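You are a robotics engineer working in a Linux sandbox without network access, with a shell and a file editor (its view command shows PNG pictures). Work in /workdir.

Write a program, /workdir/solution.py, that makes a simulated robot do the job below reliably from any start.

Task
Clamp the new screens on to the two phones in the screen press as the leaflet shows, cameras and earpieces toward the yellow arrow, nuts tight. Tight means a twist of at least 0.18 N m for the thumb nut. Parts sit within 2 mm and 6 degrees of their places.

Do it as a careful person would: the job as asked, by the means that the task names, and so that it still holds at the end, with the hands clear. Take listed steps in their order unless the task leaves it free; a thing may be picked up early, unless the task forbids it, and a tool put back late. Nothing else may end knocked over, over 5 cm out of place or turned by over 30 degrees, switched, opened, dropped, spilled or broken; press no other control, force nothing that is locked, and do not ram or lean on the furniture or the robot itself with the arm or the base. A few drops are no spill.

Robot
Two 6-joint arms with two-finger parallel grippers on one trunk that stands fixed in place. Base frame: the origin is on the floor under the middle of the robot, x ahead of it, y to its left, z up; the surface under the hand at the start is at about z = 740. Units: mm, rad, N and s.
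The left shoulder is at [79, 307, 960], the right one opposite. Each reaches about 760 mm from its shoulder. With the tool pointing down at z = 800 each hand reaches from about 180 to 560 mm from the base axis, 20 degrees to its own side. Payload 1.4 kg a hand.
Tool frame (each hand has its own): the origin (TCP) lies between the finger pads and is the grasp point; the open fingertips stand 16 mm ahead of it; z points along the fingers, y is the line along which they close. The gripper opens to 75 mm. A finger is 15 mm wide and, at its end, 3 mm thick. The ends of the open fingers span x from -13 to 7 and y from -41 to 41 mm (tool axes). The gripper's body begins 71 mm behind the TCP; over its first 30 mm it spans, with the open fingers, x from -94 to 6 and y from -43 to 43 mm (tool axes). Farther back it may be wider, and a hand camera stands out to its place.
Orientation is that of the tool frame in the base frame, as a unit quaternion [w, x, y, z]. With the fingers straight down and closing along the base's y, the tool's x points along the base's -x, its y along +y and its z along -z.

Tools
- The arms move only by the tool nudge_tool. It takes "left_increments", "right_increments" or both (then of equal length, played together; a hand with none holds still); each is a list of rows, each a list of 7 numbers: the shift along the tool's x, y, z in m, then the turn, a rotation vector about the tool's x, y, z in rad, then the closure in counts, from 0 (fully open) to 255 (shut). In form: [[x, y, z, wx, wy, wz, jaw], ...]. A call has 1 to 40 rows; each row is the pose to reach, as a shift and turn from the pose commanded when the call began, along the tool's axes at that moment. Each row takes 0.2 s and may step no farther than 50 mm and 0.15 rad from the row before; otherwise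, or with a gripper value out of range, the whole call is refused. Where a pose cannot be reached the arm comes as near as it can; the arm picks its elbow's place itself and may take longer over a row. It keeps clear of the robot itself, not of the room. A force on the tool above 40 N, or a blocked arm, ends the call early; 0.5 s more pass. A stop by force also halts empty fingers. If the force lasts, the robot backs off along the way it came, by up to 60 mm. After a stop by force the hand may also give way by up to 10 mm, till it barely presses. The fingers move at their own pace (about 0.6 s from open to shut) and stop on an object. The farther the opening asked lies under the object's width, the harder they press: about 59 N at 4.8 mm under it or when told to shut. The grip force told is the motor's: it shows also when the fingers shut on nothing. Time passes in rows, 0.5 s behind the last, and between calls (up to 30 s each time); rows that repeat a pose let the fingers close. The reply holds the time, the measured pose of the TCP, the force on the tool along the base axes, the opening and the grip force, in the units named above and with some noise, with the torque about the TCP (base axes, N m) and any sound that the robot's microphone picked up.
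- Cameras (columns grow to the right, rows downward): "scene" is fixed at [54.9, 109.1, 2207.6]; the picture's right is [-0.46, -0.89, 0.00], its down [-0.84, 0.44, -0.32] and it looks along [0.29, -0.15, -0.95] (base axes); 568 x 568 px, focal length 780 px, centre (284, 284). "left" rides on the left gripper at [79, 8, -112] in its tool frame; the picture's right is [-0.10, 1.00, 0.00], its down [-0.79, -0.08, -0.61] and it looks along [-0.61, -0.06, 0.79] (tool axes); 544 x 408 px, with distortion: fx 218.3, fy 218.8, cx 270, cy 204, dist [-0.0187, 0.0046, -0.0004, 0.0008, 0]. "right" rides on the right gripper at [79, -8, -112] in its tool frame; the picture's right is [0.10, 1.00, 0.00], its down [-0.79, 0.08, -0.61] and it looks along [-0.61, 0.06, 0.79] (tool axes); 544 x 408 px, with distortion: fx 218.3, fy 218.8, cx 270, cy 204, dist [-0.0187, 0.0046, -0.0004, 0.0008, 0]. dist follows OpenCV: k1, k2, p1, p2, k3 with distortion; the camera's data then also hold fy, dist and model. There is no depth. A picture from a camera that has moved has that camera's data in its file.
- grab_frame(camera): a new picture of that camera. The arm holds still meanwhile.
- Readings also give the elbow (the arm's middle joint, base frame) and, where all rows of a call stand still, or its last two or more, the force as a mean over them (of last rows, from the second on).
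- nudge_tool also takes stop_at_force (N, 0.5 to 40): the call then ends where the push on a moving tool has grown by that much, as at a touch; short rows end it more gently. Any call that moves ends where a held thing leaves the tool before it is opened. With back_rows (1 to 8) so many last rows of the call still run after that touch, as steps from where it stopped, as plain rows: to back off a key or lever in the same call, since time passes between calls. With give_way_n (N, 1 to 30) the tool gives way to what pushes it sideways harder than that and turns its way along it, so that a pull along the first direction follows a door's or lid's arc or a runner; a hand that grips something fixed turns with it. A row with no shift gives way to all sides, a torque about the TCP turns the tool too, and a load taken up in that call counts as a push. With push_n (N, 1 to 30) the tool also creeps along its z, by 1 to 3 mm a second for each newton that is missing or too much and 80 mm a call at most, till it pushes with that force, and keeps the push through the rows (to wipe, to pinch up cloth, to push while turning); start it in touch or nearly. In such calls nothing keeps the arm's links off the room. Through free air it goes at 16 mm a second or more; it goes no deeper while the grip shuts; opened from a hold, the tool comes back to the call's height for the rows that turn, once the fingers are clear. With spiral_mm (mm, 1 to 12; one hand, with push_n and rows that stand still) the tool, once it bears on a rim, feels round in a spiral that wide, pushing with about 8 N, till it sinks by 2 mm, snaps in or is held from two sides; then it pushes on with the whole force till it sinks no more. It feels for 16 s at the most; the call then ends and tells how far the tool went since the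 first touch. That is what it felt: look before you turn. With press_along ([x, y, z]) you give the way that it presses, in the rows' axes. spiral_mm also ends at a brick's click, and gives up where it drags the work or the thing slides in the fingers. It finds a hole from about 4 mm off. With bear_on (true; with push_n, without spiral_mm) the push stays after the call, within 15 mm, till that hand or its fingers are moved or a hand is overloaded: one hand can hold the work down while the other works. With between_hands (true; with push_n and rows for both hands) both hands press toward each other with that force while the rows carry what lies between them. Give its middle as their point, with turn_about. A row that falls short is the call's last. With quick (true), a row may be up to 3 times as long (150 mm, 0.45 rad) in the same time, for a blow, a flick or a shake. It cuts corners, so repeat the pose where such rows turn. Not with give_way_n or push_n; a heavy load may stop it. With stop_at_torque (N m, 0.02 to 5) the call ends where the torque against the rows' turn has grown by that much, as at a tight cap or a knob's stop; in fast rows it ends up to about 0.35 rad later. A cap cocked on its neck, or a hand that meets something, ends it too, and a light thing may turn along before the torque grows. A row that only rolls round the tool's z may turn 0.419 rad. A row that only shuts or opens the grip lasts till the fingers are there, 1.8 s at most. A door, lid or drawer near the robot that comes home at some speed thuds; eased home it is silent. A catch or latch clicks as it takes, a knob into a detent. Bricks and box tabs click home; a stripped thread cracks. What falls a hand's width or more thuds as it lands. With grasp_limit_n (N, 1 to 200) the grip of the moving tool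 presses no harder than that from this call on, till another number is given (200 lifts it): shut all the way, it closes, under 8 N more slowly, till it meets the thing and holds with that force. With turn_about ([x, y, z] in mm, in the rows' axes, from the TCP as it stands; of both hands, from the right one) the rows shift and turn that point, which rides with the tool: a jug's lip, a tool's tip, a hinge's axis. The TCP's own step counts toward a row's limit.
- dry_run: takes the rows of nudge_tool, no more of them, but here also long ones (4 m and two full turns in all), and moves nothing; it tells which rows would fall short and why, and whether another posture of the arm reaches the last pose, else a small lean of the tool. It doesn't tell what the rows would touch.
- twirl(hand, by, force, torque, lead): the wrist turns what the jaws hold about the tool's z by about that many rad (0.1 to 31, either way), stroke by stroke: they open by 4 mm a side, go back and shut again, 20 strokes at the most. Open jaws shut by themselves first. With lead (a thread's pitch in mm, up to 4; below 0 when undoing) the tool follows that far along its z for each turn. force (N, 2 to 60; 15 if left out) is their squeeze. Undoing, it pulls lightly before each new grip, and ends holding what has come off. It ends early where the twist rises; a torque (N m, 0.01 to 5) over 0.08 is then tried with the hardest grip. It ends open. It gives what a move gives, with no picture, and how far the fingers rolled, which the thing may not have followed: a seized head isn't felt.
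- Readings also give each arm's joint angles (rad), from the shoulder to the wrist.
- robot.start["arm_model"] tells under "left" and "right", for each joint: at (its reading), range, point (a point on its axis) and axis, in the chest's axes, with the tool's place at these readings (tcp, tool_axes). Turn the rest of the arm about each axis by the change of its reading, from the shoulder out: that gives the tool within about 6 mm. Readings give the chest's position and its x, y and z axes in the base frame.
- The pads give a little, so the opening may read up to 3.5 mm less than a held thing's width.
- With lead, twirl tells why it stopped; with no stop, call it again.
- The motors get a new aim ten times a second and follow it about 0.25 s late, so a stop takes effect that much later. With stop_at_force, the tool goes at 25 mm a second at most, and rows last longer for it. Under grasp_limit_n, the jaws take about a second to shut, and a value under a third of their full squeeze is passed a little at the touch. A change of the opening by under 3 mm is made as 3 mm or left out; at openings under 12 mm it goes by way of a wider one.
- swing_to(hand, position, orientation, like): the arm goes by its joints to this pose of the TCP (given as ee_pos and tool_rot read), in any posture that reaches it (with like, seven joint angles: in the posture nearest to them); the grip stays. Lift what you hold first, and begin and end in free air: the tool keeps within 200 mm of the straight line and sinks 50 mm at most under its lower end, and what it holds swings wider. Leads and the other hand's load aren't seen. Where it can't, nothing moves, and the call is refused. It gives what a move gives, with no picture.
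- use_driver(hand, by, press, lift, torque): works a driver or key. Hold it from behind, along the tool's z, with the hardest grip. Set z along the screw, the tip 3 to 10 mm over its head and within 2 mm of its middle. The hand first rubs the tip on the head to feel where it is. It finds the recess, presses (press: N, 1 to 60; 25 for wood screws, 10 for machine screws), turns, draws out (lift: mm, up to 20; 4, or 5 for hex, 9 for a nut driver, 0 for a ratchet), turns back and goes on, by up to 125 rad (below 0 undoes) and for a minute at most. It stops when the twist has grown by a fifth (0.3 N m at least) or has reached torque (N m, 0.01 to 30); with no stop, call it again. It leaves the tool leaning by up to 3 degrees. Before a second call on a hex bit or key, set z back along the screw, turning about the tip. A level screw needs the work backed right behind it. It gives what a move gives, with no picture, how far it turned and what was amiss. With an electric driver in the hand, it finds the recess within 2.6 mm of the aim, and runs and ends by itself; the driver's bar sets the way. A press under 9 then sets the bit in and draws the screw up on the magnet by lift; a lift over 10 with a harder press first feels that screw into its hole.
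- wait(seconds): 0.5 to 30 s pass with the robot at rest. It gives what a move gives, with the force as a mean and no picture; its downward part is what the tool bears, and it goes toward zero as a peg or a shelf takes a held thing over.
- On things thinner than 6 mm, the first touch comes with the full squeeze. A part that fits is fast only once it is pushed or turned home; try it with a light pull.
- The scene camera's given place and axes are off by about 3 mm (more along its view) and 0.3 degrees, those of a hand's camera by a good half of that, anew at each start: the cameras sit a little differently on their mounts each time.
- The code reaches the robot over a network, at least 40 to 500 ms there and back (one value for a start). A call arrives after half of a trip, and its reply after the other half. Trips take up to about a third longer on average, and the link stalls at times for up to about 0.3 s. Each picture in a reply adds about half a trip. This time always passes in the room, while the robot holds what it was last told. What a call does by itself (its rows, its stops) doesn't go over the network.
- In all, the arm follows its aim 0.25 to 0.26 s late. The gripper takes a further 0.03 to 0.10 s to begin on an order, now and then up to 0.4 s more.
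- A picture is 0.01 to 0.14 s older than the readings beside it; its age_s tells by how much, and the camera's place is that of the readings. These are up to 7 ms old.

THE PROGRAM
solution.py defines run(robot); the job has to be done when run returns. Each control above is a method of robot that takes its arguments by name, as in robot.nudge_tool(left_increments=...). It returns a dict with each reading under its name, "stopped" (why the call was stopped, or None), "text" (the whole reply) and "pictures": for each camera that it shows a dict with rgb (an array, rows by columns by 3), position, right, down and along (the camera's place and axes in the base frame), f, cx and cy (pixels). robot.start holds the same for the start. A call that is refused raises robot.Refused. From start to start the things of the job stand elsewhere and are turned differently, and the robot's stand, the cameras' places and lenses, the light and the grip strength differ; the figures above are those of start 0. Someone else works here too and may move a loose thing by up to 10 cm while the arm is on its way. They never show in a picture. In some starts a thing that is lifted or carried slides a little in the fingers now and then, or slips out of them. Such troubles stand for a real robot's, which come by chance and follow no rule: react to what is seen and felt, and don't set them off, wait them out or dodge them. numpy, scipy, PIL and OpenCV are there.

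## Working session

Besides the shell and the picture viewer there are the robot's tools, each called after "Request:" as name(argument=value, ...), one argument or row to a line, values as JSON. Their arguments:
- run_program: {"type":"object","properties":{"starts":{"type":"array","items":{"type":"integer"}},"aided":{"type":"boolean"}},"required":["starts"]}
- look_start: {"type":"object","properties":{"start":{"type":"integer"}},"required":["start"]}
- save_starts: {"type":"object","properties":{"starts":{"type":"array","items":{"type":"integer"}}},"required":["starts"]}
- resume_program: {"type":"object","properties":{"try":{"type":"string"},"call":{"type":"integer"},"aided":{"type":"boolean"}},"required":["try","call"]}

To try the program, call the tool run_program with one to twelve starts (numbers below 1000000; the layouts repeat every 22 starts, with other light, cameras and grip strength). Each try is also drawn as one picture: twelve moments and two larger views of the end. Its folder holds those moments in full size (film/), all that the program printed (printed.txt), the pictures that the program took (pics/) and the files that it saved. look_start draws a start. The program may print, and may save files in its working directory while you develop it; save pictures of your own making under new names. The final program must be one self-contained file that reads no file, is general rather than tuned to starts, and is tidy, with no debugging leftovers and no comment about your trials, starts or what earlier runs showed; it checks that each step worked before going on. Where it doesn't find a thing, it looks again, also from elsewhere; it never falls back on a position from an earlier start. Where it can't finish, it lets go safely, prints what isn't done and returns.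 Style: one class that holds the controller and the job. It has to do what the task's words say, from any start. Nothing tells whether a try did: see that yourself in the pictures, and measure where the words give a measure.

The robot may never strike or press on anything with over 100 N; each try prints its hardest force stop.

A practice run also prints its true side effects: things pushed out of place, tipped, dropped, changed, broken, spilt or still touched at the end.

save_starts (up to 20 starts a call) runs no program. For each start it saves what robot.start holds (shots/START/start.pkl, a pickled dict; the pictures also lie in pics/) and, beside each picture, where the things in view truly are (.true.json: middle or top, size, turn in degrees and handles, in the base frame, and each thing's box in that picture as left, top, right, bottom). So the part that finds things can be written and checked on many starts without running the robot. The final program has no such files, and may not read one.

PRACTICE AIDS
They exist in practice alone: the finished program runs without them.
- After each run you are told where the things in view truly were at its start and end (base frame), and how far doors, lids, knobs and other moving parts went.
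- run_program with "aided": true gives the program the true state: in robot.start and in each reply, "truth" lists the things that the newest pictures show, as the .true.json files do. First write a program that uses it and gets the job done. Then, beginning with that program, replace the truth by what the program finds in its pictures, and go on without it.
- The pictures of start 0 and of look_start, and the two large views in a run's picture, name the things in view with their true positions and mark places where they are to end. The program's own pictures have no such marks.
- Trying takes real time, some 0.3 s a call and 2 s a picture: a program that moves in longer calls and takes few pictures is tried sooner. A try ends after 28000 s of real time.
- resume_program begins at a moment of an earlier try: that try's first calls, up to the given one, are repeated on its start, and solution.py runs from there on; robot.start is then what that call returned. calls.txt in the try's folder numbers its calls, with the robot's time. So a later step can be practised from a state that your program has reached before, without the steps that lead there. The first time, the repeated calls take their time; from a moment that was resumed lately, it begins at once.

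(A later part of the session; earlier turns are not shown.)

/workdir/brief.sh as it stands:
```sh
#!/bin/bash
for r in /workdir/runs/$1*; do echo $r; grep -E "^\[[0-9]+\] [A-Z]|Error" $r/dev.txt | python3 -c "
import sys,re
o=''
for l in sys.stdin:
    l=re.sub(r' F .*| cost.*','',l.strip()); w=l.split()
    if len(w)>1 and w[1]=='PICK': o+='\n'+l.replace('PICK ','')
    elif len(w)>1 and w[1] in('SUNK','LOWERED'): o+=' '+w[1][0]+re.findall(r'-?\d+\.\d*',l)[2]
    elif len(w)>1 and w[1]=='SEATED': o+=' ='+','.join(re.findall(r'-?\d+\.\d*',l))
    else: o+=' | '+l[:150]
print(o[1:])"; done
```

```bash
cd /workdir && cat src/d_move.py src/f_nut.py
```

```text
    # Moving. A step that goes wrong raises RuntimeError, and the part is tried again.

    def aim(self, arm, pose):
        """The joint readings at which the tool truly has this pose."""
        joints = true = inverse(arm.shoulder, pose @ inv(arm.tool.local))
        for _ in range(2):
            joints = true - self.error_terms(arm, joints) @ arm.errors
        return joints

    def leeway(self, arm, pose):
        """How far the joints stay from their limits at this pose; below zero it is out of reach."""
        true = inverse(arm.shoulder, pose)
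        if true[2] - STRAIGHT < 0.3:
            return -1.0
        joints = true - self.error_terms(arm, true) @ arm.errors
        return min(true[2] - STRAIGHT - 0.3, (joints - self.JOINT_LOW).min(), (self.JOINT_HIGH - joints).min())

    def within_reach(self, arm, pose):
        """The pose with the fingers tipped outward just as far as the arm needs."""
        swing = inverse(arm.shoulder, pose)[0]
        outward = frame(turn=np.array([np.sin(swing), -np.cos(swing), 0]) * DEG)
        tipped = pose
        for _ in range(30):
            if self.leeway(arm, tipped) >= 0:
                return tipped
            tipped = frame(pose[:3, 3]) @ outward @ frame(-pose[:3, 3]) @ tipped
        return pose

    def anchor(self, arm):
        """Makes the commanded pose known, since all other moves are relative to it."""
        pose = forward(arm.shoulder, np.clip(arm.joints + arm.sag, self.JOINT_LOW, self.JOINT_HIGH))[0]
        x, y, z, w = Rotation.from_matrix(pose[:3, :3]).as_quat()
        self.reply = self.robot.swing_to(hand=arm.name, position=pose[:3, 3].tolist(), orientation=[w, x, y, z])
        arm.command, arm.anchored = pose, True
        self.note_joints(arm, inverse(arm.shoulder, self.read_pose(arm)))

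    def send(self, arm, poses, **options):
        """Commands the tool through these poses, one a row."""
        for first in range(0, len(poses), 40):
            batch = poses[first:first + 40]
            steps = [pack(inv(arm.command) @ pose) / (1000, 1000, 1000, 1, 1, 1) for pose in batch]
            rows = [[*step.tolist(), arm.jaw] for step in steps]
            self.reply = self.robot.nudge_tool(**{f"{arm.name}_increments": rows}, **options)
            self.note_joints(arm, inverse(arm.shoulder, self.read_pose(arm)))
            arm.command = batch[-1]
            if self.reply["stopped"] or "out of reach" in self.reply["text"]:
                for each in self.arms:
                    each.command, each.anchored = forward(each.shoulder, each.joints + each.sag)[0], False
                if "stop_at_torque" in options and "torque" in (self.reply["stopped"] or ""):
                    return
                raise RuntimeError(self.reply["stopped"] or f"the {arm.name} arm fell short")

    def lever(self, arm, joints):
        """How each joint moves the tool's origin and turns the tool, along the base axes."""
        pose, motions = forward(arm.shoulder, joints)
        return adjoint(frame(-pose[:3, 3])) @ motions

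    def drive(self, arm, path, pushes=(0, 0, 0), **options):
        """Runs through joint readings, leading each joint by its friction and by what it takes
        for the tool to exert the pushes (one force, or one a row)."""
        commands = [inverse(arm.shoulder, arm.command)]
        way = np.clip((commands[0] - arm.joints - arm.sag) / self.FRICTION, -1, 1)
        goals = np.array(path) + arm.sag + np.array(pushes) @ self.lever(arm, path[-1])[:3] / self.STIFFNESS
        for goal, step in zip(goals, np.diff([arm.joints, *path], axis=0)):
            way = np.clip(way + step / 0.002, -1, 1)
            commands.append(goal + way * self.FRICTION)
        poses = []
        for before, after in zip(commands, commands[1:]):
            step = pack(inv(forward(arm.shoulder, before)[0]) @ forward(arm.shoulder, after)[0])
            count = int(max(norm(step[:3]) / 47, norm(step[3:]) / 0.14)) + 1
            poses += [forward(arm.shoulder, joints)[0] for joints in np.linspace(before, after, count + 1)[1:]]
        self.send(arm, poses + poses[-1:], **options)
        if arm.held is not None and not self.grips(arm, arm.held):
            raise RuntimeError(f"the {arm.held.name} slipped out")

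    def glide(self, arm, pose, pitch=10.0, pushes=(0, 0, 0)):
        """Takes the tool along a straight line, by about pitch mm a row."""
        start = self.pose(arm.tool)
        step = pack(inv(start) @ pose)
        shares = eased(max(norm(step[:3]) / pitch, norm(step[3:]) / 0.06) + 1)
        self.drive(arm, [self.aim(arm, blend(start, pose, share)) for share in shares], pushes)

    def land(self, arm, pose, straight=0.0):
        """Comes down on a pose slowly, and always from the same side, so that friction and play act alike.
        The last stretch, and straight mm more, is vertical."""
        height = self.pose(arm.tool)[2, 3] - pose[2, 3] - straight
        heights = [*np.arange(height - 6, 14, -8), 11, *np.linspace(11, -straight, 9 + int(straight / 1.4))]
        if straight and height < 2:
            heights.insert(0, 3)
        path = [self.aim(arm, raised(pose, straight + height)) + self.SIDESTEP * np.clip(height / 7 - 0.55, 0, 1)
                for height in heights]
        self.drive(arm, path)
        arm.sag = np.clip(arm.sag + 0.35 * np.clip(path[-1] - arm.joints, -0.015, 0.015), -0.02, 0.02)

    @staticmethod
    def finger_points(opening):
        finger = FINGER_POINTS + (0, opening / 2, 0)
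        return np.r_[finger, finger * (1, -1, 1)]

    def headroom(self, arm, pose):
        """How far the hand may sink from this pose on a way across. A load is carried low, so that it can't fall far."""
        points = apply(pose, np.vstack([self.finger_points(self.opening(arm)), BODY_POINTS]))
        if arm.held is None:
            return apply(inv(self.pose(self.table)), points)[:, 2].min() - self.CRUISE
        half = arm.held.size * (0.5, 0.5, 0)
        points = np.r_[points, apply(pose @ arm.held.local, lattice(-half, half, 12))]
        room = apply(inv(self.pose(self.table)), points)[:, 2].min() - RISER
        for other in self.things:
            local = apply(inv(self.pose(other)), points)
            for piece in other.pieces if other.found and other is not arm.held else ():
                near = box_distance(local[:, :2], piece.outline.min(0), piece.outline.max(0)) < 12
                room = min(room, np.min(local[near, 2] - piece.top, initial=room))
        return room - 12

    def lifted(self, arm, pose):
        """A pose over this one at which the hand and its load clear everything on the table."""
        for _ in range(2):
            pose = self.within_reach(arm, raised(pose, max(-self.headroom(arm, pose), 0)))
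        return pose

    def climb(self, arm, pose):
        """Poses that lead straight up from this one to that height."""
        height = self.lifted(arm, pose)[2, 3] - pose[2, 3]
        return [self.within_reach(arm, raised(pose, height * share)) for share in [0, *eased(height / 11 + 0.5)]]

    def follow(self, arm, poses):
        self.drive(arm, np.clip([self.aim(arm, pose) for pose in poses], self.JOINT_LOW - 0.03, self.JOINT_HIGH + 0.03))

    def rise(self, arm):
        self.follow(arm, self.climb(arm, self.pose(arm.tool)))

    def travel(self, arm, pose):
        """Goes up, across and down to a pose."""
        if not arm.anchored:
            self.rise(arm)
            self.anchor(arm)
        up, down = self.climb(arm, self.pose(arm.tool)), self.climb(arm, pose)[::-1]
        first, last = inverse(arm.shoulder, up[-1]), inverse(arm.shoulder, down[0])
        shares = eased(np.abs(last - first).max() / (0.07 if arm.held is None else 0.035) + 1)
        across = [up[-1]] + [self.lifted(arm, forward(arm.shoulder, first + share * (last - first))[0]) for share in shares]
        places = np.array([pose[:3, 3] for pose in across])
        ramp = (places[:, 2] - np.maximum(norm(places[:, None, :2] - places[:, :2], axis=2) - 8, 0)).max(1)
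        across = [self.within_reach(arm, raised(pose, height - pose[2, 3])) for pose, height in zip(across, ramp)]
        self.follow(arm, up[1:] + across + down)

    def park(self, arm):
        if not arm.parked:
            y = max(420 * arm.side, self.wall + 100)
            self.travel(arm, hand_pose((250, y, 960), (y - arm.shoulder[1]) / 240))
            arm.parked = True

    def use(self, arm):
        """Gets the other arm out of this one's way."""
        for other in self.arms:
            if other is not arm:
                self.park(other)
        arm.parked = False

    def set_jaws(self, arm, opening, **options):
        arm.jaw = int(round(255 * (1 - min(opening, 75) / 75)))
        self.send(arm, [arm.command] * 2, **options)

    def grips(self, arm, thing):
        return -5 < self.opening(arm) - thing.size[1] < 2

    def look(self, arm, *things):
        view = self.take_view(arm)
        self.track(view, things)
        return view

    def servo(self, arm, node, goal, tolerance, observe, straight=0.0):
        """Lands and looks, again and again, till a frame on the hand is at goal()."""
        for number in range(18):
            self.land(arm, goal() @ self.relate(arm.tool, node)[0], straight)
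            observe()
            error = pack(inv(goal()) @ self.pose(node))
            self.trace_servo(node, error, tolerance)
            if np.abs(error / tolerance).max() < 1 + max(number - 5, 0) / 12:
                return
        raise RuntimeError(f"the {arm.name} hand did not settle")

    def trace_servo(self, *a):
        pass

    # Running the nuts down.

    def nut_grip(self, nut, yaw, lean):
        """The tool's pose around a nut on its post."""
        return self.pose(self.press) @ frame(nut.local[:3, 3] + (0, 0, 1)) @ self.grip_pose(nut, yaw, lean)

    def plan_strokes(self, nut):
        """The arm and lean that turn a nut farthest in one stroke, and the yaws at which that begins and ends."""
        best = SimpleNamespace(merit=-np.inf)
        for arm, lean in itertools.product(self.arms, np.arange(0, 46, 5) * DEG):
            away = self.pose(nut)[:3, 3] - arm.shoulder
            yaws = np.arctan2(away[1], away[0]) - heading(self.pose(self.press)) + np.arange(105, -106, -5) * DEG
            costs = [self.stance_cost(arm, nut, self.pose(nut), inv(self.pose(nut)) @ self.nut_grip(nut, yaw, lean), 10)
                     for yaw in yaws]
            for usable, run in itertools.groupby(zip(costs, yaws), lambda pair: pair[0] < 7):
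                run = [yaw for _, yaw in run]
                merit = run[0] - run[-1] - 2.5 * lean
                if usable and len(run) > 8 and merit > best.merit:
                    best = SimpleNamespace(merit=merit, arm=arm, lean=lean, first=run[0], last=run[-1])
        if best.merit == -np.inf:
            raise RuntimeError("neither arm can turn the nut")
        return best

    def swivel(self, nut, plan, yaw, pitch=0.13, **options):
        """Turns the hand about a nut's post to this yaw, and gives the angle by which it went clockwise."""
        def present():
            across = self.relate(plan.arm.tool, self.press)[0][:2, 1]
            middle = (plan.first + plan.last) / 2
            return middle + np.angle(complex(across[1], -across[0]) * np.exp(-1j * middle))

        before = present()
        yaws = np.linspace(before, yaw, int(abs(yaw - before) / pitch) + 2)[1:]
        self.drive(plan.arm, [self.aim(plan.arm, self.nut_grip(nut, each, plan.lean)) for each in yaws], **options)
        return before - present()

    def nip_up(self, nut, plan, yaw):
        """Goes on from this yaw in small steps, and tells whether the nut comes to hold the full twist at rest."""
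        twists = [0.0]
        for yaw in np.arange(yaw - 0.06, plan.last, -0.06):
            self.swivel(nut, plan, yaw, 0.04)
            twists.append(self.reply[f"{plan.arm.name}_moment"][2])
            self.debug("twist", twists[-1], self.opening(plan.arm), self.reply[f"{plan.arm.name}_grasp_force"])
            if twists[-1] > self.NUT_TORQUE and sum(twists[-2:]) > 1.7 * self.NUT_TORQUE:
                return True
        return False

    def run_down(self, nut, gap=None):
        """Turns a nut stroke by stroke till it is this far over its bar or, with no gap given, till it is tight."""
        def start():
            return self.nut_grip(nut, plan.first, plan.lean)

        def observe():
            if not self.sees_press(self.look(arm, self.press, nut)):
                raise RuntimeError("the press is not where it was")

        plan = self.plan_strokes(nut)
        arm, tolerance = plan.arm, spread(3, 4, 2.5, 3, 3, 6)
        self.use(arm)
        arm.jaw = 85
        self.travel(arm, raised(start(), 25))
        for _ in range(int(75 / (plan.first - plan.last))):
            observe()
            self.debug("nut", nut.local[:3, 3] - (0, 0, BAR_TOP), "off", pack(inv(start()) @ self.pose(arm.tool))[:3])
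            if np.abs(pack(inv(start()) @ self.pose(arm.tool)) / tolerance).max() > 1:
                self.servo(arm, arm.tool, start, tolerance, observe)
            to_go = (nut.local[2, 3] - BAR_TOP - (-9 if gap is None else gap)) * 2 * np.pi / PITCH
            if to_go < 1:
                return
            self.set_jaws(arm, 0, grasp_limit_n=self.NUT_SQUEEZE)
            if not self.grips(arm, nut):
                raise RuntimeError("the fingers missed the nut")
            turned = self.swivel(nut, plan, max(plan.last, plan.first - to_go), stop_at_torque=0.2)
            nut.local[2, 3] = max(nut.local[2, 3] - turned * PITCH / (2 * np.pi), BAR_TOP)
            self.loosen(nut, spread(0.02, 0.02, 0.12, 0.1, 0.1, 0))
            self.debug("stroke", round(turned, 2), self.reply[f"{arm.name}_moment"][2], self.reply["stopped"])
            nut.tight = self.reply["stopped"] and nut.local[2, 3] < BAR_TOP + 1.5 and self.nip_up(nut, plan, plan.first - turned)
            self.set_jaws(arm, 50)
            if nut.tight:
                return
            self.swivel(nut, plan, plan.first)
        raise RuntimeError("the nut does not come tight")

    # The job.

    def sees_press(self, view):
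        return any(number == self.press.number or self.nodes[number].parent is self.press for number in view.fits)

    def is_seated(self, thing, seat):
        """Whether a part sits in its place; if so, the map is told that it rests there."""
        if not thing.found:
            return False
        yaw = heading(self.relate(thing, self.press)[0])
        seat = seat @ spin({"nut": yaw, "phone": 0, "screen": 0}.get(thing.kind, np.pi * round(yaw / np.pi)))
        miss = self.misfit(thing, seat)
        on_posts = thing.kind in ("mould", "bar", "nut")
        highest = miss[2] + np.abs(miss[[4, 3]]) @ thing.size[:2] / 2
        if norm(miss[:2]) > (3 if on_posts else 2) or abs(miss[5]) > 5 * DEG or abs(miss[2]) > 2.2 or highest > 3.5:
            return False
        self.attach(thing, self.press)
        play = 0.3 if on_posts else 99
        self.settle(thing, seat, spread(play, play, 0.2, 0.15, 0.15, play))
        return True

    def free_hands(self):
        """After a mishap: lays back what a hand still holds, and brings the open hands up."""
        for arm in self.arms:
            thing = arm.held
            if thing is not None and self.grips(arm, thing):
                self.set_down(arm, thing.home)
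            elif thing is not None:
                self.lose(thing)
                arm.held = None
            elif arm.jaw == 255:
                self.set_jaws(arm, self.opening(arm) + 14)
            if not arm.parked:
                self.rise(arm)

    def persist(self, step, tries):
        """Repeats a step till it tells that it has worked."""
        mishap = None
        for _ in range(tries):
            try:
                if mishap:
                    self.free_hands()
                mishap = None
                if step() is not False:
                    return
            except (RuntimeError, self.robot.Refused) as error:
                mishap = error
                print(f"Trying again: {error}.")
                self.debug("TROUBLE", error)
        raise RuntimeError(mishap or "a part does not stay in its place")

    @staticmethod
    def lift_over(thing, seat):
        return POST_TOP + 8 - seat[2, 3] if thing.kind in ("mould", "bar", "nut") else 20

    def advance(self, thing, seat):
        """Takes a part to its seat, or else to a better place on the way; tells whether it sits there."""
        if not thing.found and not self.survey([thing], near=apply(self.pose(self.table), thing.last[:3, 3])):
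            raise LookupError(f"the {thing.name} is nowhere to be seen")
        if self.is_seated(thing, seat):
            return True
        start, goal, lift = self.pose(thing), self.pose(self.press) @ seat, self.lift_over(thing, seat)
        plan = self.plan(thing, start, goal, lift)
        awkward = not plan or plan.cost > 50
        relay = awkward and self.plan(thing, start, start, rough=True) and self.plan_relay(thing, goal, lift)
        if relay:
            self.pick(thing, relay[0])
            self.set_down(relay[0].arm, relay[1])
        elif plan:
            self.pick(thing, plan)
            self.insert(plan.arm, thing, seat @ plan.turn)
        else:
            self.drag(thing, self.plan_drag(thing))
        return self.is_seated(thing, seat)

    def install(self, things, seats):
        """Seats a set of parts, the easiest first; parts that are alike go wherever they go best."""
        costs = np.zeros((len(things), len(seats)))
        for (i, thing), (j, seat) in itertools.product(enumerate(things), enumerate(seats)):
            plan = self.plan(thing, self.pose(thing), self.pose(self.press) @ seat, self.lift_over(thing, seat))
            way = norm(self.misfit(thing, seat)[:2])
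            costs[i, j] = np.inf if thing.name != things[j].name else (plan.cost if plan else 150) + way / 20
        for i, j in sorted(zip(*linear_sum_assignment(costs)), key=lambda pair: costs[pair]):
            self.persist(partial(self.advance, things[i], seats[j]), 12)
            things[i].done = True

    def assemble(self):
        self.persist(partial(self.survey, self.things), 2)
        height = PLATE_TOP
        for pair in (self.moulds, self.phones, self.screens, self.pads, self.bars):
            self.install(pair, [frame((0, y, height)) for y in (BAY_Y, -BAY_Y)])
            height += pair[0].size[2]
        self.install(self.nuts, [frame((x, y, THREAD_TOP)) for x in (POST_X, -POST_X) for y in (BAY_Y, -BAY_Y)])
        self.clamp()

    def clamp(self):
        """A bar would tip under a single nut, so one waits just over it while the other is tightened."""
        for side in (1, -1):
            near, far = sorted((nut for nut in self.nuts if nut.local[1, 3] * side > 0), key=lambda nut: nut.local[0, 3])
            for nut, gap in ((near, 0.6), (far, None), (near, None)):
                self.persist(partial(self.run_down, nut, gap), 4)

    def run(self):
        try:
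            self.assemble()
            print("Both screens are clamped on, and all four nuts are tight.")
        except (RuntimeError, LookupError) as error:
            print(f"Giving up: {error}.")
            print("Not in place:", ", ".join(thing.name for thing in self.things[1:] if not thing.done) or "nothing")
            print("Nuts that are not tight:", sum(not nut.tight for nut in self.nuts))
        for step in (self.free_hands, *[partial(self.park, arm) for arm in self.arms]):
            try:
                step()
            except (RuntimeError, self.robot.Refused) as error:
                print(f"While clearing the hands: {error}.")
```

```bash
cd /workdir && cat src/e_job.py; cat exp/dev.py exp/x5.py
```

```text
    # Finding the parts.

    def seek(self, view, things):
        """Seeks the things in a view. The table, and so the room up to the wall on the right, reaches a little past each."""
        for thing in things:
            if not thing.found and (view.fits or thing is self.press):
                self.search(view, thing)
                if thing.found and thing.name == "black screen":
                    expected = 0 if thing.last is None else heading(thing.last)
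                    if self.earpiece_ahead(view, thing) + 0.25 * np.cos(heading(thing.local) - expected) < 0:
                        self.turn_round(thing)
            if thing.found:
                margin = 280 if thing is self.press else 30
                self.wall = min(self.wall, apply(self.pose(thing), thing.pieces[0].points)[:, 1].min() - margin)

    def survey(self, things, near=None):
        """Looks over the table, from more and more places, till these things are on the map."""
        right, left = self.arms
        stations = [(arm, x, y, z, 0, lean * DEG)
                    for arm, y, z in ((right, -260, 1000), (left, 130, 1000), (right, -430, 970), (right, -100, 970),
                                      (left, 300, 970), (left, 40, 950))
                    for x, lean in ((390, 5), (260, 0), (510, 22))]
        stations += [(arm, 250, y, 890, 0, -0.2) for arm, y in ((right, -480), (right, -120), (left, 120))]
        if near is not None:
            stations.sort(key=lambda station: norm(station[1:3] - near[:2] + (250 * station[5], 0)))
            arm = min(self.arms, key=lambda arm: norm(arm.shoulder - near) + 60 * arm.parked)
            stations[:0] = [(arm, max(near[0] + 25, 260), near[1], z, yaw, 0) for z, yaw in ((890, 0), (870, 0.7), (870, -0.7))]
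        for arm, x, y, z, yaw, lean in stations:
            if all(thing.found for thing in things) and (near is not None or all(a.surveyed for a in self.arms)):
                break
            pose = self.within_reach(arm, hand_pose((x, max(y, self.wall + 100), z), yaw, lean))
            if self.leeway(arm, pose) < 0:
                continue
            self.use(arm)
            self.travel(arm, pose)
            view = self.take_view(arm)
            if arm.jaw == 0:
                self.fit_fingers(view)
            self.track(view)
            self.seek(view, things)
            arm.surveyed = True
        return all(thing.found for thing in things)

    def turn_round(self, thing):
        """Swaps the ends of a thing's frame."""
        change = np.eye(len(self.cov))
        change[thing.states, thing.states] = adjoint(spin(np.pi))
        thing.local, self.cov = thing.local @ spin(np.pi), change @ self.cov @ change.T

    def earpiece_ahead(self, view, screen):
        """How much more clearly the earpiece slot shows at a screen's front end than at its back."""
        pose = self.relate(screen, view.arm.camera)[0]
        marks = []
        for end in (1, -1):
            slot, beside = (project(view.picture, apply(pose, lattice((51, y, 2.7), (54, y + 8, 2.7), 0.5) * (end, end, 1)))
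                            for y in (-6, -21))
            if not sample(view.free, np.r_[slot, beside], cv2.INTER_NEAREST).all():
                return 0.0
            marks.append(np.log((sample(view.light, slot).mean() + 0.003) / (sample(view.light, beside).mean() + 0.003)))
        self.debug("earpiece", marks)
        return (marks[0] - marks[1]) * (1 if screen.name == "black screen" else -1)

    # Planning a grip.

    def jaw_gap(self, thing):
        return min(thing.size[1] + 14, 75)

    def grip_pose(self, thing, yaw, lean, back=0.0):
        """The tool in a part's frame, with the fingers' lowest corner at the height that suits the part."""
        centre = np.clip(lean / (40 * DEG), -1, 1) * 4
        on_riser = thing.parent is self.table and abs(thing.local[2, 3] - RISER) < 1.5
        height = max(self.TIP_HEIGHT[thing.kind], -1 if on_riser else 0.3) + (7 - abs(centre)) * np.sin(abs(lean))
        return spin(yaw) @ hand_pose((-back, 0, height), 0, lean) @ frame((-centre, 0, -16))

    def clearance(self, tool, thing, opening):
        """The room that the open hand has at this pose, apart from the thing that it handles.
        A nut is so small that the camera's line of sight to it needs room as well."""
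        fingers, body = apply(raised(tool, 6), self.finger_points(opening)), apply(tool, BODY_POINTS)
        if thing.kind == "nut":
            sights = [np.linspace(apply(tool, (0, 0, 14)) + (0, 0, 9), apply(raised(tool, up), CAMERA), 30) for up in (0, 45)]
            fingers = np.vstack([fingers, *sights])
        points, margins = np.r_[fingers, body], np.r_[np.zeros(len(fingers)), np.full(len(body), 6)]
        room = min(box_distance(points, *PLATFORM).min() - 8, body[:, 2].min() - self.pose(self.table)[2, 3] - 6)
        for other in self.things:
            if other.found and other is not thing:
                local = apply(inv(self.pose(other)), points)
                near = (np.abs(local[:, :2]) < other.size[:2] / 2 + 27).all(1) & (local[:, 2] < POST_TOP + 12)
                for piece in other.pieces if near.any() else ():
                    low, high = (*piece.outline.min(0), piece.bottom), (*piece.outline.max(0), piece.top)
                    room = min(room, (box_distance(local[near], low, high) - margins[near]).min())
        return room

    def overhang(self, tool, pose, thing):
        """How far the hand stands out behind a far part, where the leaflet may be leaning."""
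        edge = max(apply(pose, thing.pieces[0].points)[:, 0].max() + 12, self.pose(self.press)[0, 3] + 140)
        body = apply(tool, BODY_POINTS)
        return (body[:, 0] - edge - 0.5 * (body[:, 2] - self.pose(self.table)[2, 3])).max()

    def stance_cost(self, arm, thing, pose, grip, lift):
        """What speaks against gripping the part like this at this pose, and lifting it; infinite if it can't be."""
        tool = pose @ grip
        leeway = self.leeway(arm, tool)
        leeway = leeway if leeway < 0 else min(leeway, self.leeway(arm, raised(tool, lift)))
        if leeway < 0.02 or self.overhang(tool, pose, thing) > 0:
            return np.inf
        room = self.clearance(tool, thing, self.jaw_gap(thing))
        stretch = max(0.85 + STRAIGHT - inverse(arm.shoulder, tool)[2], 0)
        tried = sum(norm(pack(inv(stance) @ tool)[3:]) < 8 * DEG for stance in thing.stances)
        outside = max(self.wall - apply(tool, BODY_POINTS)[:, 1].min(), 0)
        cost = 80 * max(0.12 - leeway, 0) + 3 * max(5 - room, 0) + 35 * stretch + 4 * tried**2 + outside
        return cost if room > 1 else np.inf

    def plan(self, thing, start, goal, lift=15.0, rough=False):
        """The best arm and grip that take a part from start to goal in one go, or None.
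        For a nut that need only get there roughly, the hand may lean farther."""
        is_round, keyed = thing.kind == "nut", thing.kind in ("phone", "screen")
        yaws = np.arange(0, 360, 180 if not is_round else 4 if rough else 12) * DEG
        leans = [*range(-25, self.MOST_LEAN[thing.kind] + 1, 5), *(range(38, 55, 2) if rough and is_round else ())]
        options = itertools.product(leans, (0,) if is_round else (0, 10, -10, 20, -20))
        best = SimpleNamespace(cost=np.inf)
        options = [(abs(lean - 4) + 2 * max(lean - 42, 0) + abs(back), lean * DEG, back) for lean, back in options]
        for base, lean, back in sorted(options):
            grips = [self.grip_pose(thing, yaw, lean, back) for yaw in yaws]
            for arm in self.arms if base < best.cost else ():
                costs = np.array([self.stance_cost(arm, thing, start, grip, 15) for grip in grips], float)[:, None]
                if np.isfinite(costs).any():
                    costs = base + costs + [self.stance_cost(arm, thing, goal, grip, lift) for grip in grips]
                    costs[~np.eye(len(yaws), dtype=bool) & keyed] = np.inf
                    i, j = np.unravel_index(costs.argmin(), costs.shape)
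                    if costs[i, j] < best.cost:
                        best = SimpleNamespace(cost=costs[i, j], arm=arm, grip=grips[i], lean=lean,
                                               turn=spin(yaws[j] - yaws[i]))
        return best if best.cost < np.inf else None

    def fits_at(self, thing, pose):
        """Whether a thing at this pose would lie clear of the others."""
        half = thing.size * (0.5, 0.5, 0)
        points = apply(pose, lattice(-half, half, 8))
        return all(box_distance(apply(inv(self.pose(other)), points)[:, :2], -other.size[:2] / 2, other.size[:2] / 2).min() > 8
                   for other in self.things if other.found and other is not thing)

    def plan_relay(self, thing, goal, lift):
        """A place that another part has left, from which this one can go on to its goal, and the plan to get it there."""
        start, table = self.pose(thing), self.pose(self.table)
        for yaws in ((0,),) if thing.kind == "nut" else ((0, 180), (25, -25, 155, 205), (60, -60, 120, -120), (90, -90)):
            best = (np.inf, None, None)
            for spot, yaw in itertools.product(self.spots, yaws):
                pose = table @ spot @ spin(yaw * DEG)
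                on_riser = spot[2, 3] > RISER / 2
                if (on_riser and (not thing.rest or yaw % 180)) or not self.fits_at(thing, pose):
                    continue
                second = self.plan(thing, pose, goal, lift)
                first = second and self.plan(thing, start, pose, rough=True)
                if first:
                    cost = first.cost + 2 * second.cost + 60 * (thing.kind == "screen" and not on_riser)
                    best = min(best, (cost, first, spot @ spin(yaw * DEG) @ first.turn), key=lambda entry: entry[0])
            if best[1]:
                return best[1:]
        return None

    def plan_drag(self, thing):
        """The arm, tool pose and shift that draw a thing to where it can be gripped."""
        start = self.pose(thing)
        for length, angle in itertools.product((30, 50, 70), np.arange(0, 360, 45) * DEG):
            shift = frame((length * np.cos(angle), length * np.sin(angle), 0))
            short = blend(start, shift @ start, 0.7)
            if not self.fits_at(thing, shift @ start) or not self.plan(thing, short, short, rough=True):
                continue
            for aside, lean, yaw, arm in itertools.product((0, 0.25, -0.25), (-10, 10, -20, 20, -30, 30), (90, -90), self.arms):
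                top = apply(start, thing.size * (0, aside, 1))
                tool = hand_pose(top, heading(start) + yaw * DEG, lean * DEG) @ frame((-7 * np.sign(lean), 0, -16))
                leeway = min(self.leeway(arm, pose) for pose in (tool, raised(tool, 30), shift @ tool))
                if leeway > 0.05 and min(self.clearance(pose, thing, 75) for pose in (tool, shift @ tool)) > 1:
                    return SimpleNamespace(arm=arm, grip=inv(start) @ tool, shift=shift)
        raise LookupError(f"neither hand can get at the {thing.name}")

    # Handling a part.

    def lose(self, thing):
        thing.found, thing.known, thing.last = False, False, self.relate(thing, self.table)[0]

    def sight(self, arm, thing):
        """Looks at a thing that is about to be gripped, and takes it off the map if it has gone."""
        view = self.look(arm, *[self.press] * (thing.parent is self.press), thing)
        if thing.number not in view.fits:
            self.lose(thing)
            raise RuntimeError(f"the {thing.name} is not where it was")
        return view

    def pick(self, thing, plan):
        def goal():
            return self.pose(thing) @ plan.grip

        arm = plan.arm
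        self.use(arm)
        arm.jaw = 0
        thing.stances.append(goal())
        self.travel(arm, raised(goal(), 45))
        view = self.sight(arm, thing)
        if thing.kind == "screen" and self.earpiece_ahead(view, thing) < -0.25:
            self.turn_round(thing)
            raise RuntimeError("the earpiece is at the other end")
        arm.jaw = int(255 * (1 - self.jaw_gap(thing) / 75))
        self.servo(arm, arm.tool, goal, spread(2 if thing.kind == "nut" else 4, 1.5, 0.8, 0.8, 2.5, 2),
                   lambda: self.sight(arm, thing))
        self.set_jaws(arm, 0, grasp_limit_n=self.SQUEEZE[thing.kind])
        if not self.grips(arm, thing):
            raise RuntimeError(f"the fingers missed the {thing.name}")
        self.hold(arm, thing)
        self.look(arm, thing)

    def hold(self, arm, thing):
        """Hangs a thing on the tool in the map; the fingers have centred it between them."""
        thing.home = self.relate(thing, self.table)[0]
        if abs(thing.home[2, 3] - thing.rest) < 1 and thing.home[2, 2] > np.cos(DEG):
            self.spots.append(thing.home)
        self.attach(thing, arm.tool)
        arm.held = thing
        if thing.kind != "nut":
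            across = thing.local[1, :2]
            thing.local = thing.local @ spin(-np.arctan(across[0] / across[1]))
        thing.local[1, 3] = 0
        self.loosen(thing, spread(0.7, 0.7, 0.2, 0.4, 0.3, 0.5))

    def let_go(self, arm, parent, place):
        """Opens the fingers just over a pose on the table or the press, and draws the hand up."""
        thing, arm.held = arm.held, None
        self.attach(thing, parent)
        self.settle(thing, place, spread(99, 99, 1.2, 0.7, 0.7, 999))
        self.set_jaws(arm, self.jaw_gap(thing))
        self.glide(arm, self.within_reach(arm, raised(self.pose(arm.tool), 45)))

    def set_down(self, arm, place):
        """Lays the held thing at a pose on the table."""
        def goal():
            return self.pose(self.table) @ raised(place, 1)

        thing = arm.held
        self.travel(arm, raised(goal(), 14) @ inv(thing.local))
        self.look(arm, thing)
        self.servo(arm, thing, goal, spread(3, 3, 2, 3, 3, 30 if thing.kind == "nut" else 3), lambda: self.look(arm, thing))
        self.let_go(arm, self.table, place)

    def settle(self, thing, place, sigmas):
        """Tells the map that a thing has come to rest at this pose on its parent; a nut may be turned any way."""
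        information = np.diag(sigmas**-2)
        if thing.kind == "nut":
            place = place @ spin(heading(inv(place) @ thing.local))
        self.loosen(thing, spread(0.7, 0.7, 2.5, 2, 2, 0.7))
        self.fuse(thing, thing.parent, information, information @ pack(inv(thing.local) @ place))

    def drag(self, thing, plan):
        """Presses the fingertips on a thing and draws it over the table."""
        def goal():
            return raised(self.pose(thing) @ plan.grip, 2)

        arm = plan.arm
        self.use(arm)
        arm.jaw = 0
        self.travel(arm, raised(plan.shift @ goal(), 40))
        self.sight(arm, thing)
        self.glide(arm, raised(goal(), 15))
        self.servo(arm, arm.tool, goal, spread(3, 5, 2, 1, 4, 4), lambda: self.look(arm, thing))
        shares = np.r_[np.zeros(5), eased(norm(plan.shift[:3, 3]) / 4)]
        path = [self.aim(arm, raised(blend(goal(), plan.shift @ goal(), share), -2)) for share in shares]
        self.drive(arm, path, np.outer(np.minimum(np.arange(len(path)) * 1.3, 5), (0, 0, -1)))
        self.drive(arm, [arm.joints])
        self.glide(arm, self.within_reach(arm, raised(self.pose(arm.tool), 45)))
        self.lose(thing)
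        thing.last = plan.shift @ thing.last

    def misfit(self, thing, seat):
        """How far a part is shifted and turned from a pose in the press."""
        return pack(inv(seat) @ self.relate(thing, self.press)[0])

    def watch(self, arm):
        """Looks at the press and at the part in the hand."""
        view = self.look(arm, self.press, arm.held)
        if arm.held.number not in view.fits:
            raise RuntimeError(f"the {arm.held.name} has shifted in the fingers")
        return view

    def centre(self, arm, place, tolerance, straight=0.0):
        """Brings the held part to a pose in the press, which may lie straight mm deep in a pocket."""
        def observe():
            self.watch(arm)
            if straight and self.misfit(arm.held, place)[2] > 0.6 * straight:
                raise RuntimeError(f"the {arm.held.name} has caught on the mould")

        self.servo(arm, arm.held, lambda: self.pose(self.press) @ place, tolerance, observe, straight)

    def carrying(self, arm, place):
        """The tool's pose at which the held part has a pose in the press."""
        return self.pose(self.press) @ place @ inv(arm.held.local)

    def engage(self, arm, mouth, tolerance):
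        """Lines the held part up over a pose in the press, and lowers it a little way past that."""
        thing = arm.held
        for _ in range(8):
            self.centre(arm, raised(mouth, 4), tolerance)
            self.glide(arm, self.carrying(arm, raised(mouth, -4)), 1.3)
            self.watch(arm)
            self.debug("sunk", thing, mouth)
            miss = self.misfit(thing, mouth)
            if miss[2] + abs(miss[4]) * thing.size[0] / 2 < -0.8 and np.abs(miss[:2]).max() < 2.2:
                return
        raise RuntimeError(f"the {thing.name} does not go in")

    def lower(self, arm, seat):
        """Slides the held part down the posts, and works it to and fro where it catches."""
        thing, stuck = arm.held, False
        for number in range(14):
            before = self.misfit(thing, seat)[2]
            depth = min(before + stuck, 5 if stuck else 13 if before > 34 else 40)
            heights = np.linspace(before + 1.5 * stuck, before - depth, 19 if stuck else 13)
            path = [self.aim(arm, self.carrying(arm, raised(seat, height))) for height in heights]
            sway = np.sin(np.arange(len(path)) * np.pi / 3) * (4.5 if stuck else 1.2 * (depth < 14))
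            way = apply(spin((1 + number // 2 * 0.5) * np.pi / 2), self.pose(self.press)[:3, 0])
            self.drive(arm, path, np.outer(sway, way) - (0, 0, 1))
            self.watch(arm)
            self.debug("lowered", thing, seat)
            after = self.misfit(thing, seat)[2]
            if after < 1.5:
                return
            stuck = before - after < max(depth - 3, 1.5)
        raise RuntimeError(f"the {thing.name} is stuck")

    def slide_on(self, arm, seat):
        """Puts the held mould or bar over its posts."""
        mouth = raised(seat, POST_TOP - seat[2, 3])
        self.travel(arm, self.carrying(arm, raised(mouth, 14)))
        self.watch(arm)
        self.engage(arm, mouth, spread(0.8, 0.7, 3, 1.5, 1, 0.35))
        self.lower(arm, seat)
        self.drive(arm, [arm.joints])

    def set_on(self, arm, seat):
        """Puts the held nut over its post, and lowers it on to the thread."""
        mouth = raised(seat, POST_TOP - seat[2, 3])
        self.travel(arm, self.carrying(arm, raised(mouth, 14)))
        self.watch(arm)
        self.engage(arm, mouth, spread(0.7, 0.7, 3, 2, 2, 30))
        self.glide(arm, self.carrying(arm, seat), 1.3, (0, 0, -1))
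        self.watch(arm)
        self.debug("lowered", arm.held, seat)
        self.drive(arm, [arm.joints])

    def lay_in(self, arm, seat):
        """Brings the held part in between the posts, and centres it just over its seat in the mould."""
        thing = arm.held
        mouth = raised(seat, BRACKET_TOP - seat[2, 3])
        gate = frame((0, np.sign(seat[1, 3]) * 85, -8)) @ mouth
        if self.relate(thing, self.press)[0][1, 3] / gate[1, 3] > 0.9:
            self.travel(arm, self.carrying(arm, gate))
        self.travel(arm, self.carrying(arm, raised(mouth, 12)))
        self.watch(arm)
        self.centre(arm, raised(mouth, 4), spread(1.3, 1.3, 3, 2, 1.5, 1))
        gap, straight = {"screen": (3.2, 0), "phone": (1.8, 11)}.get(thing.kind, (1.8, 0))
        self.centre(arm, raised(seat, gap), spread(0.6, 0.6, 1.8, 1.5, 1.2, 0.6), straight)
        self.debug("lowered", thing, seat)

    def insert(self, arm, thing, seat):
        """Takes the held part to its seat, lets it go and looks where it has come to lie."""
        method = {"mould": self.slide_on, "bar": self.slide_on, "nut": self.set_on}.get(thing.kind, self.lay_in)
        for tries_left in (2, 1, 0):
            try:
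                method(arm, seat)
                break
            except RuntimeError as error:
                self.debug("HITCH", error)
                if not tries_left or not self.grips(arm, thing):
                    raise
        self.let_go(arm, self.press, seat)
        self.sight(arm, thing)
        self.debug("seated", thing, seat)


import pickle, time, traceback
np.set_printoptions(precision=1, suppress=True, linewidth=200)
def nice(x): return np.r_[x[:3], x[3:] / DEG]
T0, LIMIT = time.time(), 4500
class Recorder:
    def __init__(s, robot): s._r = robot; s.log = []; s.start = robot.start; s.Refused = robot.Refused
    def __getattr__(s, n):
        def f(**k):
            if time.time() - T0 > LIMIT: raise TimeoutError('dev limit')
            try: r = getattr(s._r, n)(**k)
            except s.Refused as e:
                s.log.append((n, k, str(e))); raise
            c = {a: b for a, b in r.items() if a not in ('pictures',)}
            c['pictures'] = {a: {**b, 'rgb': cv2.imencode('.png', np.asarray(b['rgb']))[1]} for a, b in r.get('pictures', {}).items()}
            s.log.append((n, k, c)); return r
        return f
class Dev(ScreenPressJob):
    lines = []
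    def say(s, *a): s.lines.append(f'[{len(s.robot.log)}] ' + ' '.join(str(x) for x in a))
    def debug(s, what, *a):
        if what == 'candidate': t, p, f = a; s.say('  cand', t.name, p[:3, 3], f and f'{f.share:.2f} {f.quality:.2f} {f.strain:.0f}')
        elif len(a) == 2 and hasattr(a[0], 'kind'): s.say(what.upper(), a[0].name, nice(pack(inv(a[1]) @ s.relate(a[0], s.press)[0])), 'F', [np.array(s.reply[h + '_wrist_force']) for h in ('right', 'left')])
        else: s.say(what, *a)
    def trace_servo(s, node, e, tol): s.say('   servo', getattr(node, 'name', 'tool'), nice(e), f'{np.abs(e / tol).max():.1f}')
    def track(s, view, first=()):
        super().track(view, first); s.view = view
        s.say('      see', ' '.join(f"{''.join(w[:3] for w in s.nodes[n].name.split())}:{f.quality:.2f}/{f.strain:.0f}{'M' * int(f.moved)}" for n, f in view.fits.items()), '' if view.arm.held is None else nice(pack(inv(view.arm.held.local))))
    def drive(s, arm, path, *a, **k):
        q = arm.joints
        try: super().drive(arm, path, *a, **k)
        finally: s.say('      drive', arm.name[0], len(path), 'want', np.round((path[-1] - q) * 1e3).astype(int), 'miss', np.round((arm.joints - path[-1]) * 1e3).astype(int), 'sag', np.round(arm.sag * 1e3).astype(int))
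    def set_jaws(s, arm, o, **k):
        super().set_jaws(arm, o, **k); s.say('   jaws', o, s.opening(arm), s.reply[arm.name + '_grasp_force'])
    def pick(s, t, p):
        if hasattr(s.robot, '_r') and isinstance(s.robot, Recorder): checkpoint(s)
        s.say('PICK', t.name, p.arm.name, f'lean {p.lean / DEG:.0f} cost {p.cost:.0f}', p.grip[:3, 3], 'at', s.pose(t)[:3, 3]); super().pick(t, p)
    def run_down(s, n, gap=None):
        if isinstance(s.robot, Recorder): checkpoint(s)
        s.say('TURN', n.local[:2, 3].round(), gap); super().run_down(n, gap)
    def drag(s, t, p): s.say('DRAG', t.name, s.pose(t)[:3, 3], p.shift[:2, 3]); super().drag(t, p)
    def set_down(s, a, p): s.say('DOWN', p[:3, 3].round()); super().set_down(a, p)
    def send(s, arm, *a, **k):
        try: super().send(arm, *a, **k)
        finally:
            for l in s.reply.get('text', '').splitlines():
                if 'sound' in l or 'hear' in l or 'microphone' in l: s.say('SOUND', l)
def restore(cls, rec):
    import base64, zlib
    job = cls.__new__(cls); vars(job).update(pickle.loads(zlib.decompress(base64.b64decode(STATE[1])))); job.robot = rec; BASE[0] = STATE[0]; return job
STATE = None
def devrun(robot, script):
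    rec = Recorder(robot); job = restore(Dev, rec) if STATE else Dev(rec); t0 = time.time()
    try: script(job)
    except Exception: job.say(traceback.format_exc()); print(traceback.format_exc().splitlines()[-1])
    open('dev.txt', 'w').write('\n'.join(job.lines) + '\n')
    pickle.dump((robot.start, rec.log), open('log.pkl', 'wb')); print('calls', len(rec.log), 'real', round(time.time() - t0), 'cpu', round(time.process_time()))
def checkpoint(job):
    d = {k: v for k, v in vars(job).items() if k not in ('robot', 'view')}; d['reply'] = {k: v for k, v in job.reply.items() if k != 'pictures'}
    pickle.dump(d, open(f'ck{len(job.robot.log) + BASE[0]}.pkl', 'wb'))
BASE = [0]
def script(job): job.run()
def run(robot): devrun(robot, script)
```

```bash
cd /workdir && grep -E "SW|twist|SOUND" runs/028_start27/dev.txt | tail -n +80 | grep -v SW | tr '\n' ';' ; echo; cat exp/x6.py exp/ck.py exp/ov.py exp/p1.py; ./brief.sh 027_start23; ./brief.sh 027_start34
```

```text
[79] twist 0.47 26.5 38.4;[89] twist 0.26 26.1 50.1;[90] twist 0.41 26.1 49.7;[91] twist 0.4 26.1 50.1;[92] twist 0.51 26.1 49.9;[93] twist 0.47 26.1 49.9;[94] twist 0.6 26.5 50.0;[95] twist 0.55 26.5 50.2;[96] twist 0.51 26.5 49.8;[97] twist 0.55 26.5 50.6;[98] twist 0.51 26.9 50.5;[99] twist 0.4 26.9 49.9;[100] twist 0.31 26.5 50.1;[101] twist 0.15 26.5 49.8;[102] twist 0.33 26.1 50.1;[103] twist 0.51 26.1 50.0;[104] twist 0.59 26.1 49.7;[105] twist 0.67 26.5 49.9;[106] twist 0.58 26.9 49.8;[107] twist 0.54 26.9 49.8;[108] twist 0.37 26.9 49.9;[109] twist 0.28 26.5 49.9;[110] twist 0.23 26.5 49.5;[111] twist 0.31 26.1 50.0;[112] twist 0.53 26.1 50.1;[113] twist 0.68 26.1 50.6;[114] twist 0.64 26.5 50.2;[115] twist 0.53 26.9 49.9;[116] twist 0.54 26.9 50.7;[117] twist 0.35 26.9 50.2;[118] twist 0.25 26.5 50.6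;[119] twist 0.24 26.1 49.8;[120] twist 0.43 26.1 50.2;[121] twist 0.55 26.1 49.8;[122] twist 0.71 26.5 49.9;[123] twist 0.62 26.5 50.2;[124] twist 0.55 26.9 50.1;[125] twist 0.45 26.9 50.0;[126] twist 0.37 26.5 50.5;[127] twist 0.16 26.5 50.2;[128] twist 0.34 26.1 50.1;[129] twist 0.44 26.1 50.2;[130] twist 0.65 26.1 49.5;[131] twist 0.65 26.5 49.8;[132] twist 0.63 26.5 49.5;[133] twist 0.54 26.9 50.4;[134] twist 0.42 26.9 50.1;[135] twist 0.32 26.5 49.9;[136] twist 0.22 26.5 49.6;[137] twist 0.29 26.1 49.4;[138] twist 0.47 26.1 49.5;[139] twist 0.57 26.1 50.0;[140] twist 0.6 26.5 50.3;[141] twist 0.57 26.9 50.0;[142] twist 0.49 26.9 50.4;[143] twist 0.39 26.9 50.0;[144] twist 0.24 26.5 50.3;[145] twist 0.23 26.1 49.7;[146] twist 0.33 26.1 50.3;[147] twist 0.56 26.1 49.4;[148] twist 0.71 26.5 50.1;
def script(job):
    old = job.swivel
    def sw(nut, plan, yaw, *a, **k):
        r = old(nut, plan, yaw, *a, **k); job.say('SW', round(r, 3), job.reply[plan.arm.name + '_moment'], job.opening(plan.arm)); return r
    job.swivel = sw
    global checkpoint
    checkpoint = lambda j: None
    nuts = {(int(np.sign(n.local[0, 3])), int(np.sign(n.local[1, 3]))): n for n in job.nuts}
    job.run_down(nuts[-1, -1])
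    for k in ((1, 1), (-1, 1), (1, -1)): job.run_down(nuts[k])
    job.NUT_TORQUE, job.NUT_SQUEEZE = 0.75, 200
    n = [0]; nip = job.nip_up
    def nip2(*a):
        n[0] += 1; return nip(*a) or n[0] > 0
    job.nip_up = nip2
    job.run_down(nuts[-1, -1]); job.free_hands()
def run(robot): devrun(robot, script)
import sys,glob,pickle,re
sys.path.insert(0,'/workdir/exp')
from replay import *
m=load('/workdir/solution.py'); D=m.DEG
def ck(run,call=None):
    fs=sorted(glob.glob(folder(run)+'/ck*.pkl'),key=lambda f:int(re.findall(r'ck(\d+)',f)[0]))
    f=fs[-1] if call is None else folder(run)+f'/ck{call}.pkl'
    job=m.Dev.__new__(m.Dev); vars(job).update(pickle.load(open(f,'rb'))); job.robot=m.SimpleNamespace(log=[]); return job
"""ov.py RUN:call[,call] ... [--zoom]: overlays from several runs, using each run's own program, starting from the nearest checkpoint"""
import sys,re; sys.path.insert(0,'/workdir/exp')
from replay import *
def replay(run,want,hook,path=None):
    m=load(path or folder(run)+"/solution.py"); m.checkpoint=lambda j:None; rb=Play(run,max(want))
    cks=[int(re.findall(r'ck(\d+)',f)[0]) for f in glob.glob(folder(run)+'/ck*.pkl')]
    class J(m.Dev):
        def track(s,view,*a,**k):
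            super().track(view,*a,**k)
            if len(rb.log) in want: hook(m,s,view,len(rb.log))
    job=m.restore(J,rb) if m.STATE else J(rb)
    import io,contextlib
    try:
        with contextlib.redirect_stdout(io.StringIO()): m.script(job)
    except End: pass
    return job
if __name__=='__main__':
    ims=[]; zoom='--zoom' in sys.argv
    for a in sys.argv[1:]:
        if a[0]=='-': continue
        run,c=a.split(':'); replay(run,list(map(int,c.split(','))),lambda m,s,v,k: ims.append(overlay(m,s,v,4 if zoom else 2)))
    ims=[im[300:860,720:1440] if zoom else im[:570,130:950] for im in ims]
    if len(ims)>1: ims+=[ims[0]*0]*(len(ims)%2); ims=[np.hstack(ims[i:i+2]) for i in range(0,len(ims),2)]
    cv2.imwrite('/workdir/v/a.png',np.vstack(ims)[...,::-1])
import sys,json,time; sys.path.insert(0,'/workdir/exp')
from replay import *
m=load('/workdir/solution.py'); D=m.DEG
def world(i):
    class R: start=pickle.load(open(f'/workdir/shots/{i}/start.pkl','rb'))
    job=m.ScreenPressJob(R); tr=json.load(open(f'/workdir/shots/{i}/pics/000_scene.true.json'))['things']; z=tr[0]['foot_top_z'][0]; job.table.local[2,3]=z
    for t in job.things:
        u=[u for u in tr if u['name'].split()[-1]==t.kind and t.name.split()[0] in u['name']][0]; tr.remove(u)
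        t.local=m.frame((*u['centre'][:2],t.rest),(0,0,(u['yaw']+90)*D)); t.found=True
    return job
if __name__=='__main__':
  for i in range(22):
    job=world(i); z=14; out=[]; t0=time.time()
    for pair in (job.moulds, job.phones, job.screens, job.pads, job.bars, job.nuts[:2], job.nuts[2:]):
        for t,y in zip(pair,(46,-46)):
            seat=m.frame((0 if t.kind!='nut' else 80 if t in job.nuts[:2] else -80,y,z)); lift=(m.POST_TOP+8-z) if t.kind in('mould','bar','nut') else 20
            p=job.plan(t,job.pose(t),job.pose(job.press)@seat,lift)
            out.append(f"{p.arm.name[0]}{p.lean/D:.0f}/{p.cost:.0f}".ljust(8) if p else 'NONE    '); t.parent=job.press; t.local=seat
        if t.kind!='nut': z+=t.size[2]
    print(f'{i:2}',''.join(out),f'{time.time()-t0:.0f}s')
/workdir/runs/027_start23
[23] blue mould right lean 5 S-4.8 L33.5 L27.4 L18.8 L0.3 =-0.6,0.1,-0.2,0.1,0.,-0.2
[51] red mould right lean 5 S-4.9 L27.6 L1.1 =0.2,0.1,0.3,-0.1,-0.2,0.1
[73] blue phone right lean 5 L1. =-0.3,0.3,-0.5,0.,0.1,-0.
[97] red phone right lean 5 L0.8 =-0.3,-0.6,-0.1,0.1,0.2,0.1
[115] white screen right lean 5 L3.3 =0.2,-0.6,-0.1,0.1,0.2,0.2
[137] black screen right lean 25 L4.2 =0.7,-0.2,-0.,-0.1,-0.1,-0.1
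[155] pad right lean 5 L1.7 =0.,0.3,-0.3,-0.,0.2,-0.1
[175] pad right lean -5 | [179] TROUBLE the pad is not where it was
[182] pad right lean -15 L2.9 =0.4,0.6,-0.1,-0.,0.1,-0.1
[200] bar right lean 5 S-5.3 L10.7 L2.7 L0. =-0.6,-0.2,0.2,-0.1,0.,-0.
/workdir/runs/027_start34
[14] red mould right lean 5 S-5.7 L27.3 L0.3 =0.,0.7,0.3,-0.,-0.1,-0.
[39] blue mould right lean 10 S-5.7 L34.8 L24.3 L0.7 =-0.3,-0.6,0.,-0.,-0.1,0.
[63] red phone right lean 5 L1.4 =-0.4,0.4,-0.2,0.,0.,0.2
[83] blue phone right lean 10 | [98] HITCH stopped in row 23 (right hand): the held thing left the tool; the commanded pose is now the measured one | [98] TROUBLE stopped in row 23 (right hand): the held thing left the tool; the commanded pose is now the measured one
[103] blue phone right lean 5 L0.5 =0.2,-0.6,-0.3,0.,0.1,-0.1
[125] white screen right lean 5 L3.7 =-0.,0.4,-0.1,0.2,0.2,0.1
[143] black screen left lean 30 L3.5 =-0.3,-0.1,0.2,-0.,-0.,-0.5
[166] pad right lean 5 L1.8 =0.2,-0.1,-0.3,-0.,0.1,0.1
[191] pad right lean -10 | [198] HITCH stopped in row 13 (right hand): the held thing left the tool; the commanded pose is now the measured one | [198] TROUBLE stopped in row 13 (right hand): the held thing left the tool; the commanded pose is now the measured one
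[203] pad right lean 0 L1.8 =0.4,-0.3,-0.2,0.1,-0.,0.1
[233] bar right lean 5 S-5.7 L10.6 L0.6 =-0.5,-0.4,0.,0.,0.2,-0. | [259] DRAG bar [ 192.  -134.5  741.2] [50.  0.] | [269] DRAG bar [ 191.7 -133.8  741.1] [50.  0.] | [279] DRAG bar [ 191.6 -134.1  740.9] [50.  0.] | [289] DRAG bar [ 197.3 -134.6  741. ] [30.  0.] | [299] DRAG bar [ 206.9 -133.8  741.1] [30.  0.]
[309] bar right lean -25 | [310] TROUBLE the right arm fell short
[311] bar right lean -25 | [313] TROUBLE it found no way there; nothing moved
[314] bar right lean -25 | [317] TROUBLE the right arm fell short
[318] bar right lean -25 | [321] TROUBLE the right arm fell short
[322] bar right lean -25 | [325] TROUBLE the right arm fell short
[326] bar right lean -25 | [329] TROUBLE the right arm fell short
[330] bar right lean -25 | [333] TROUBLE the right arm fell short
```

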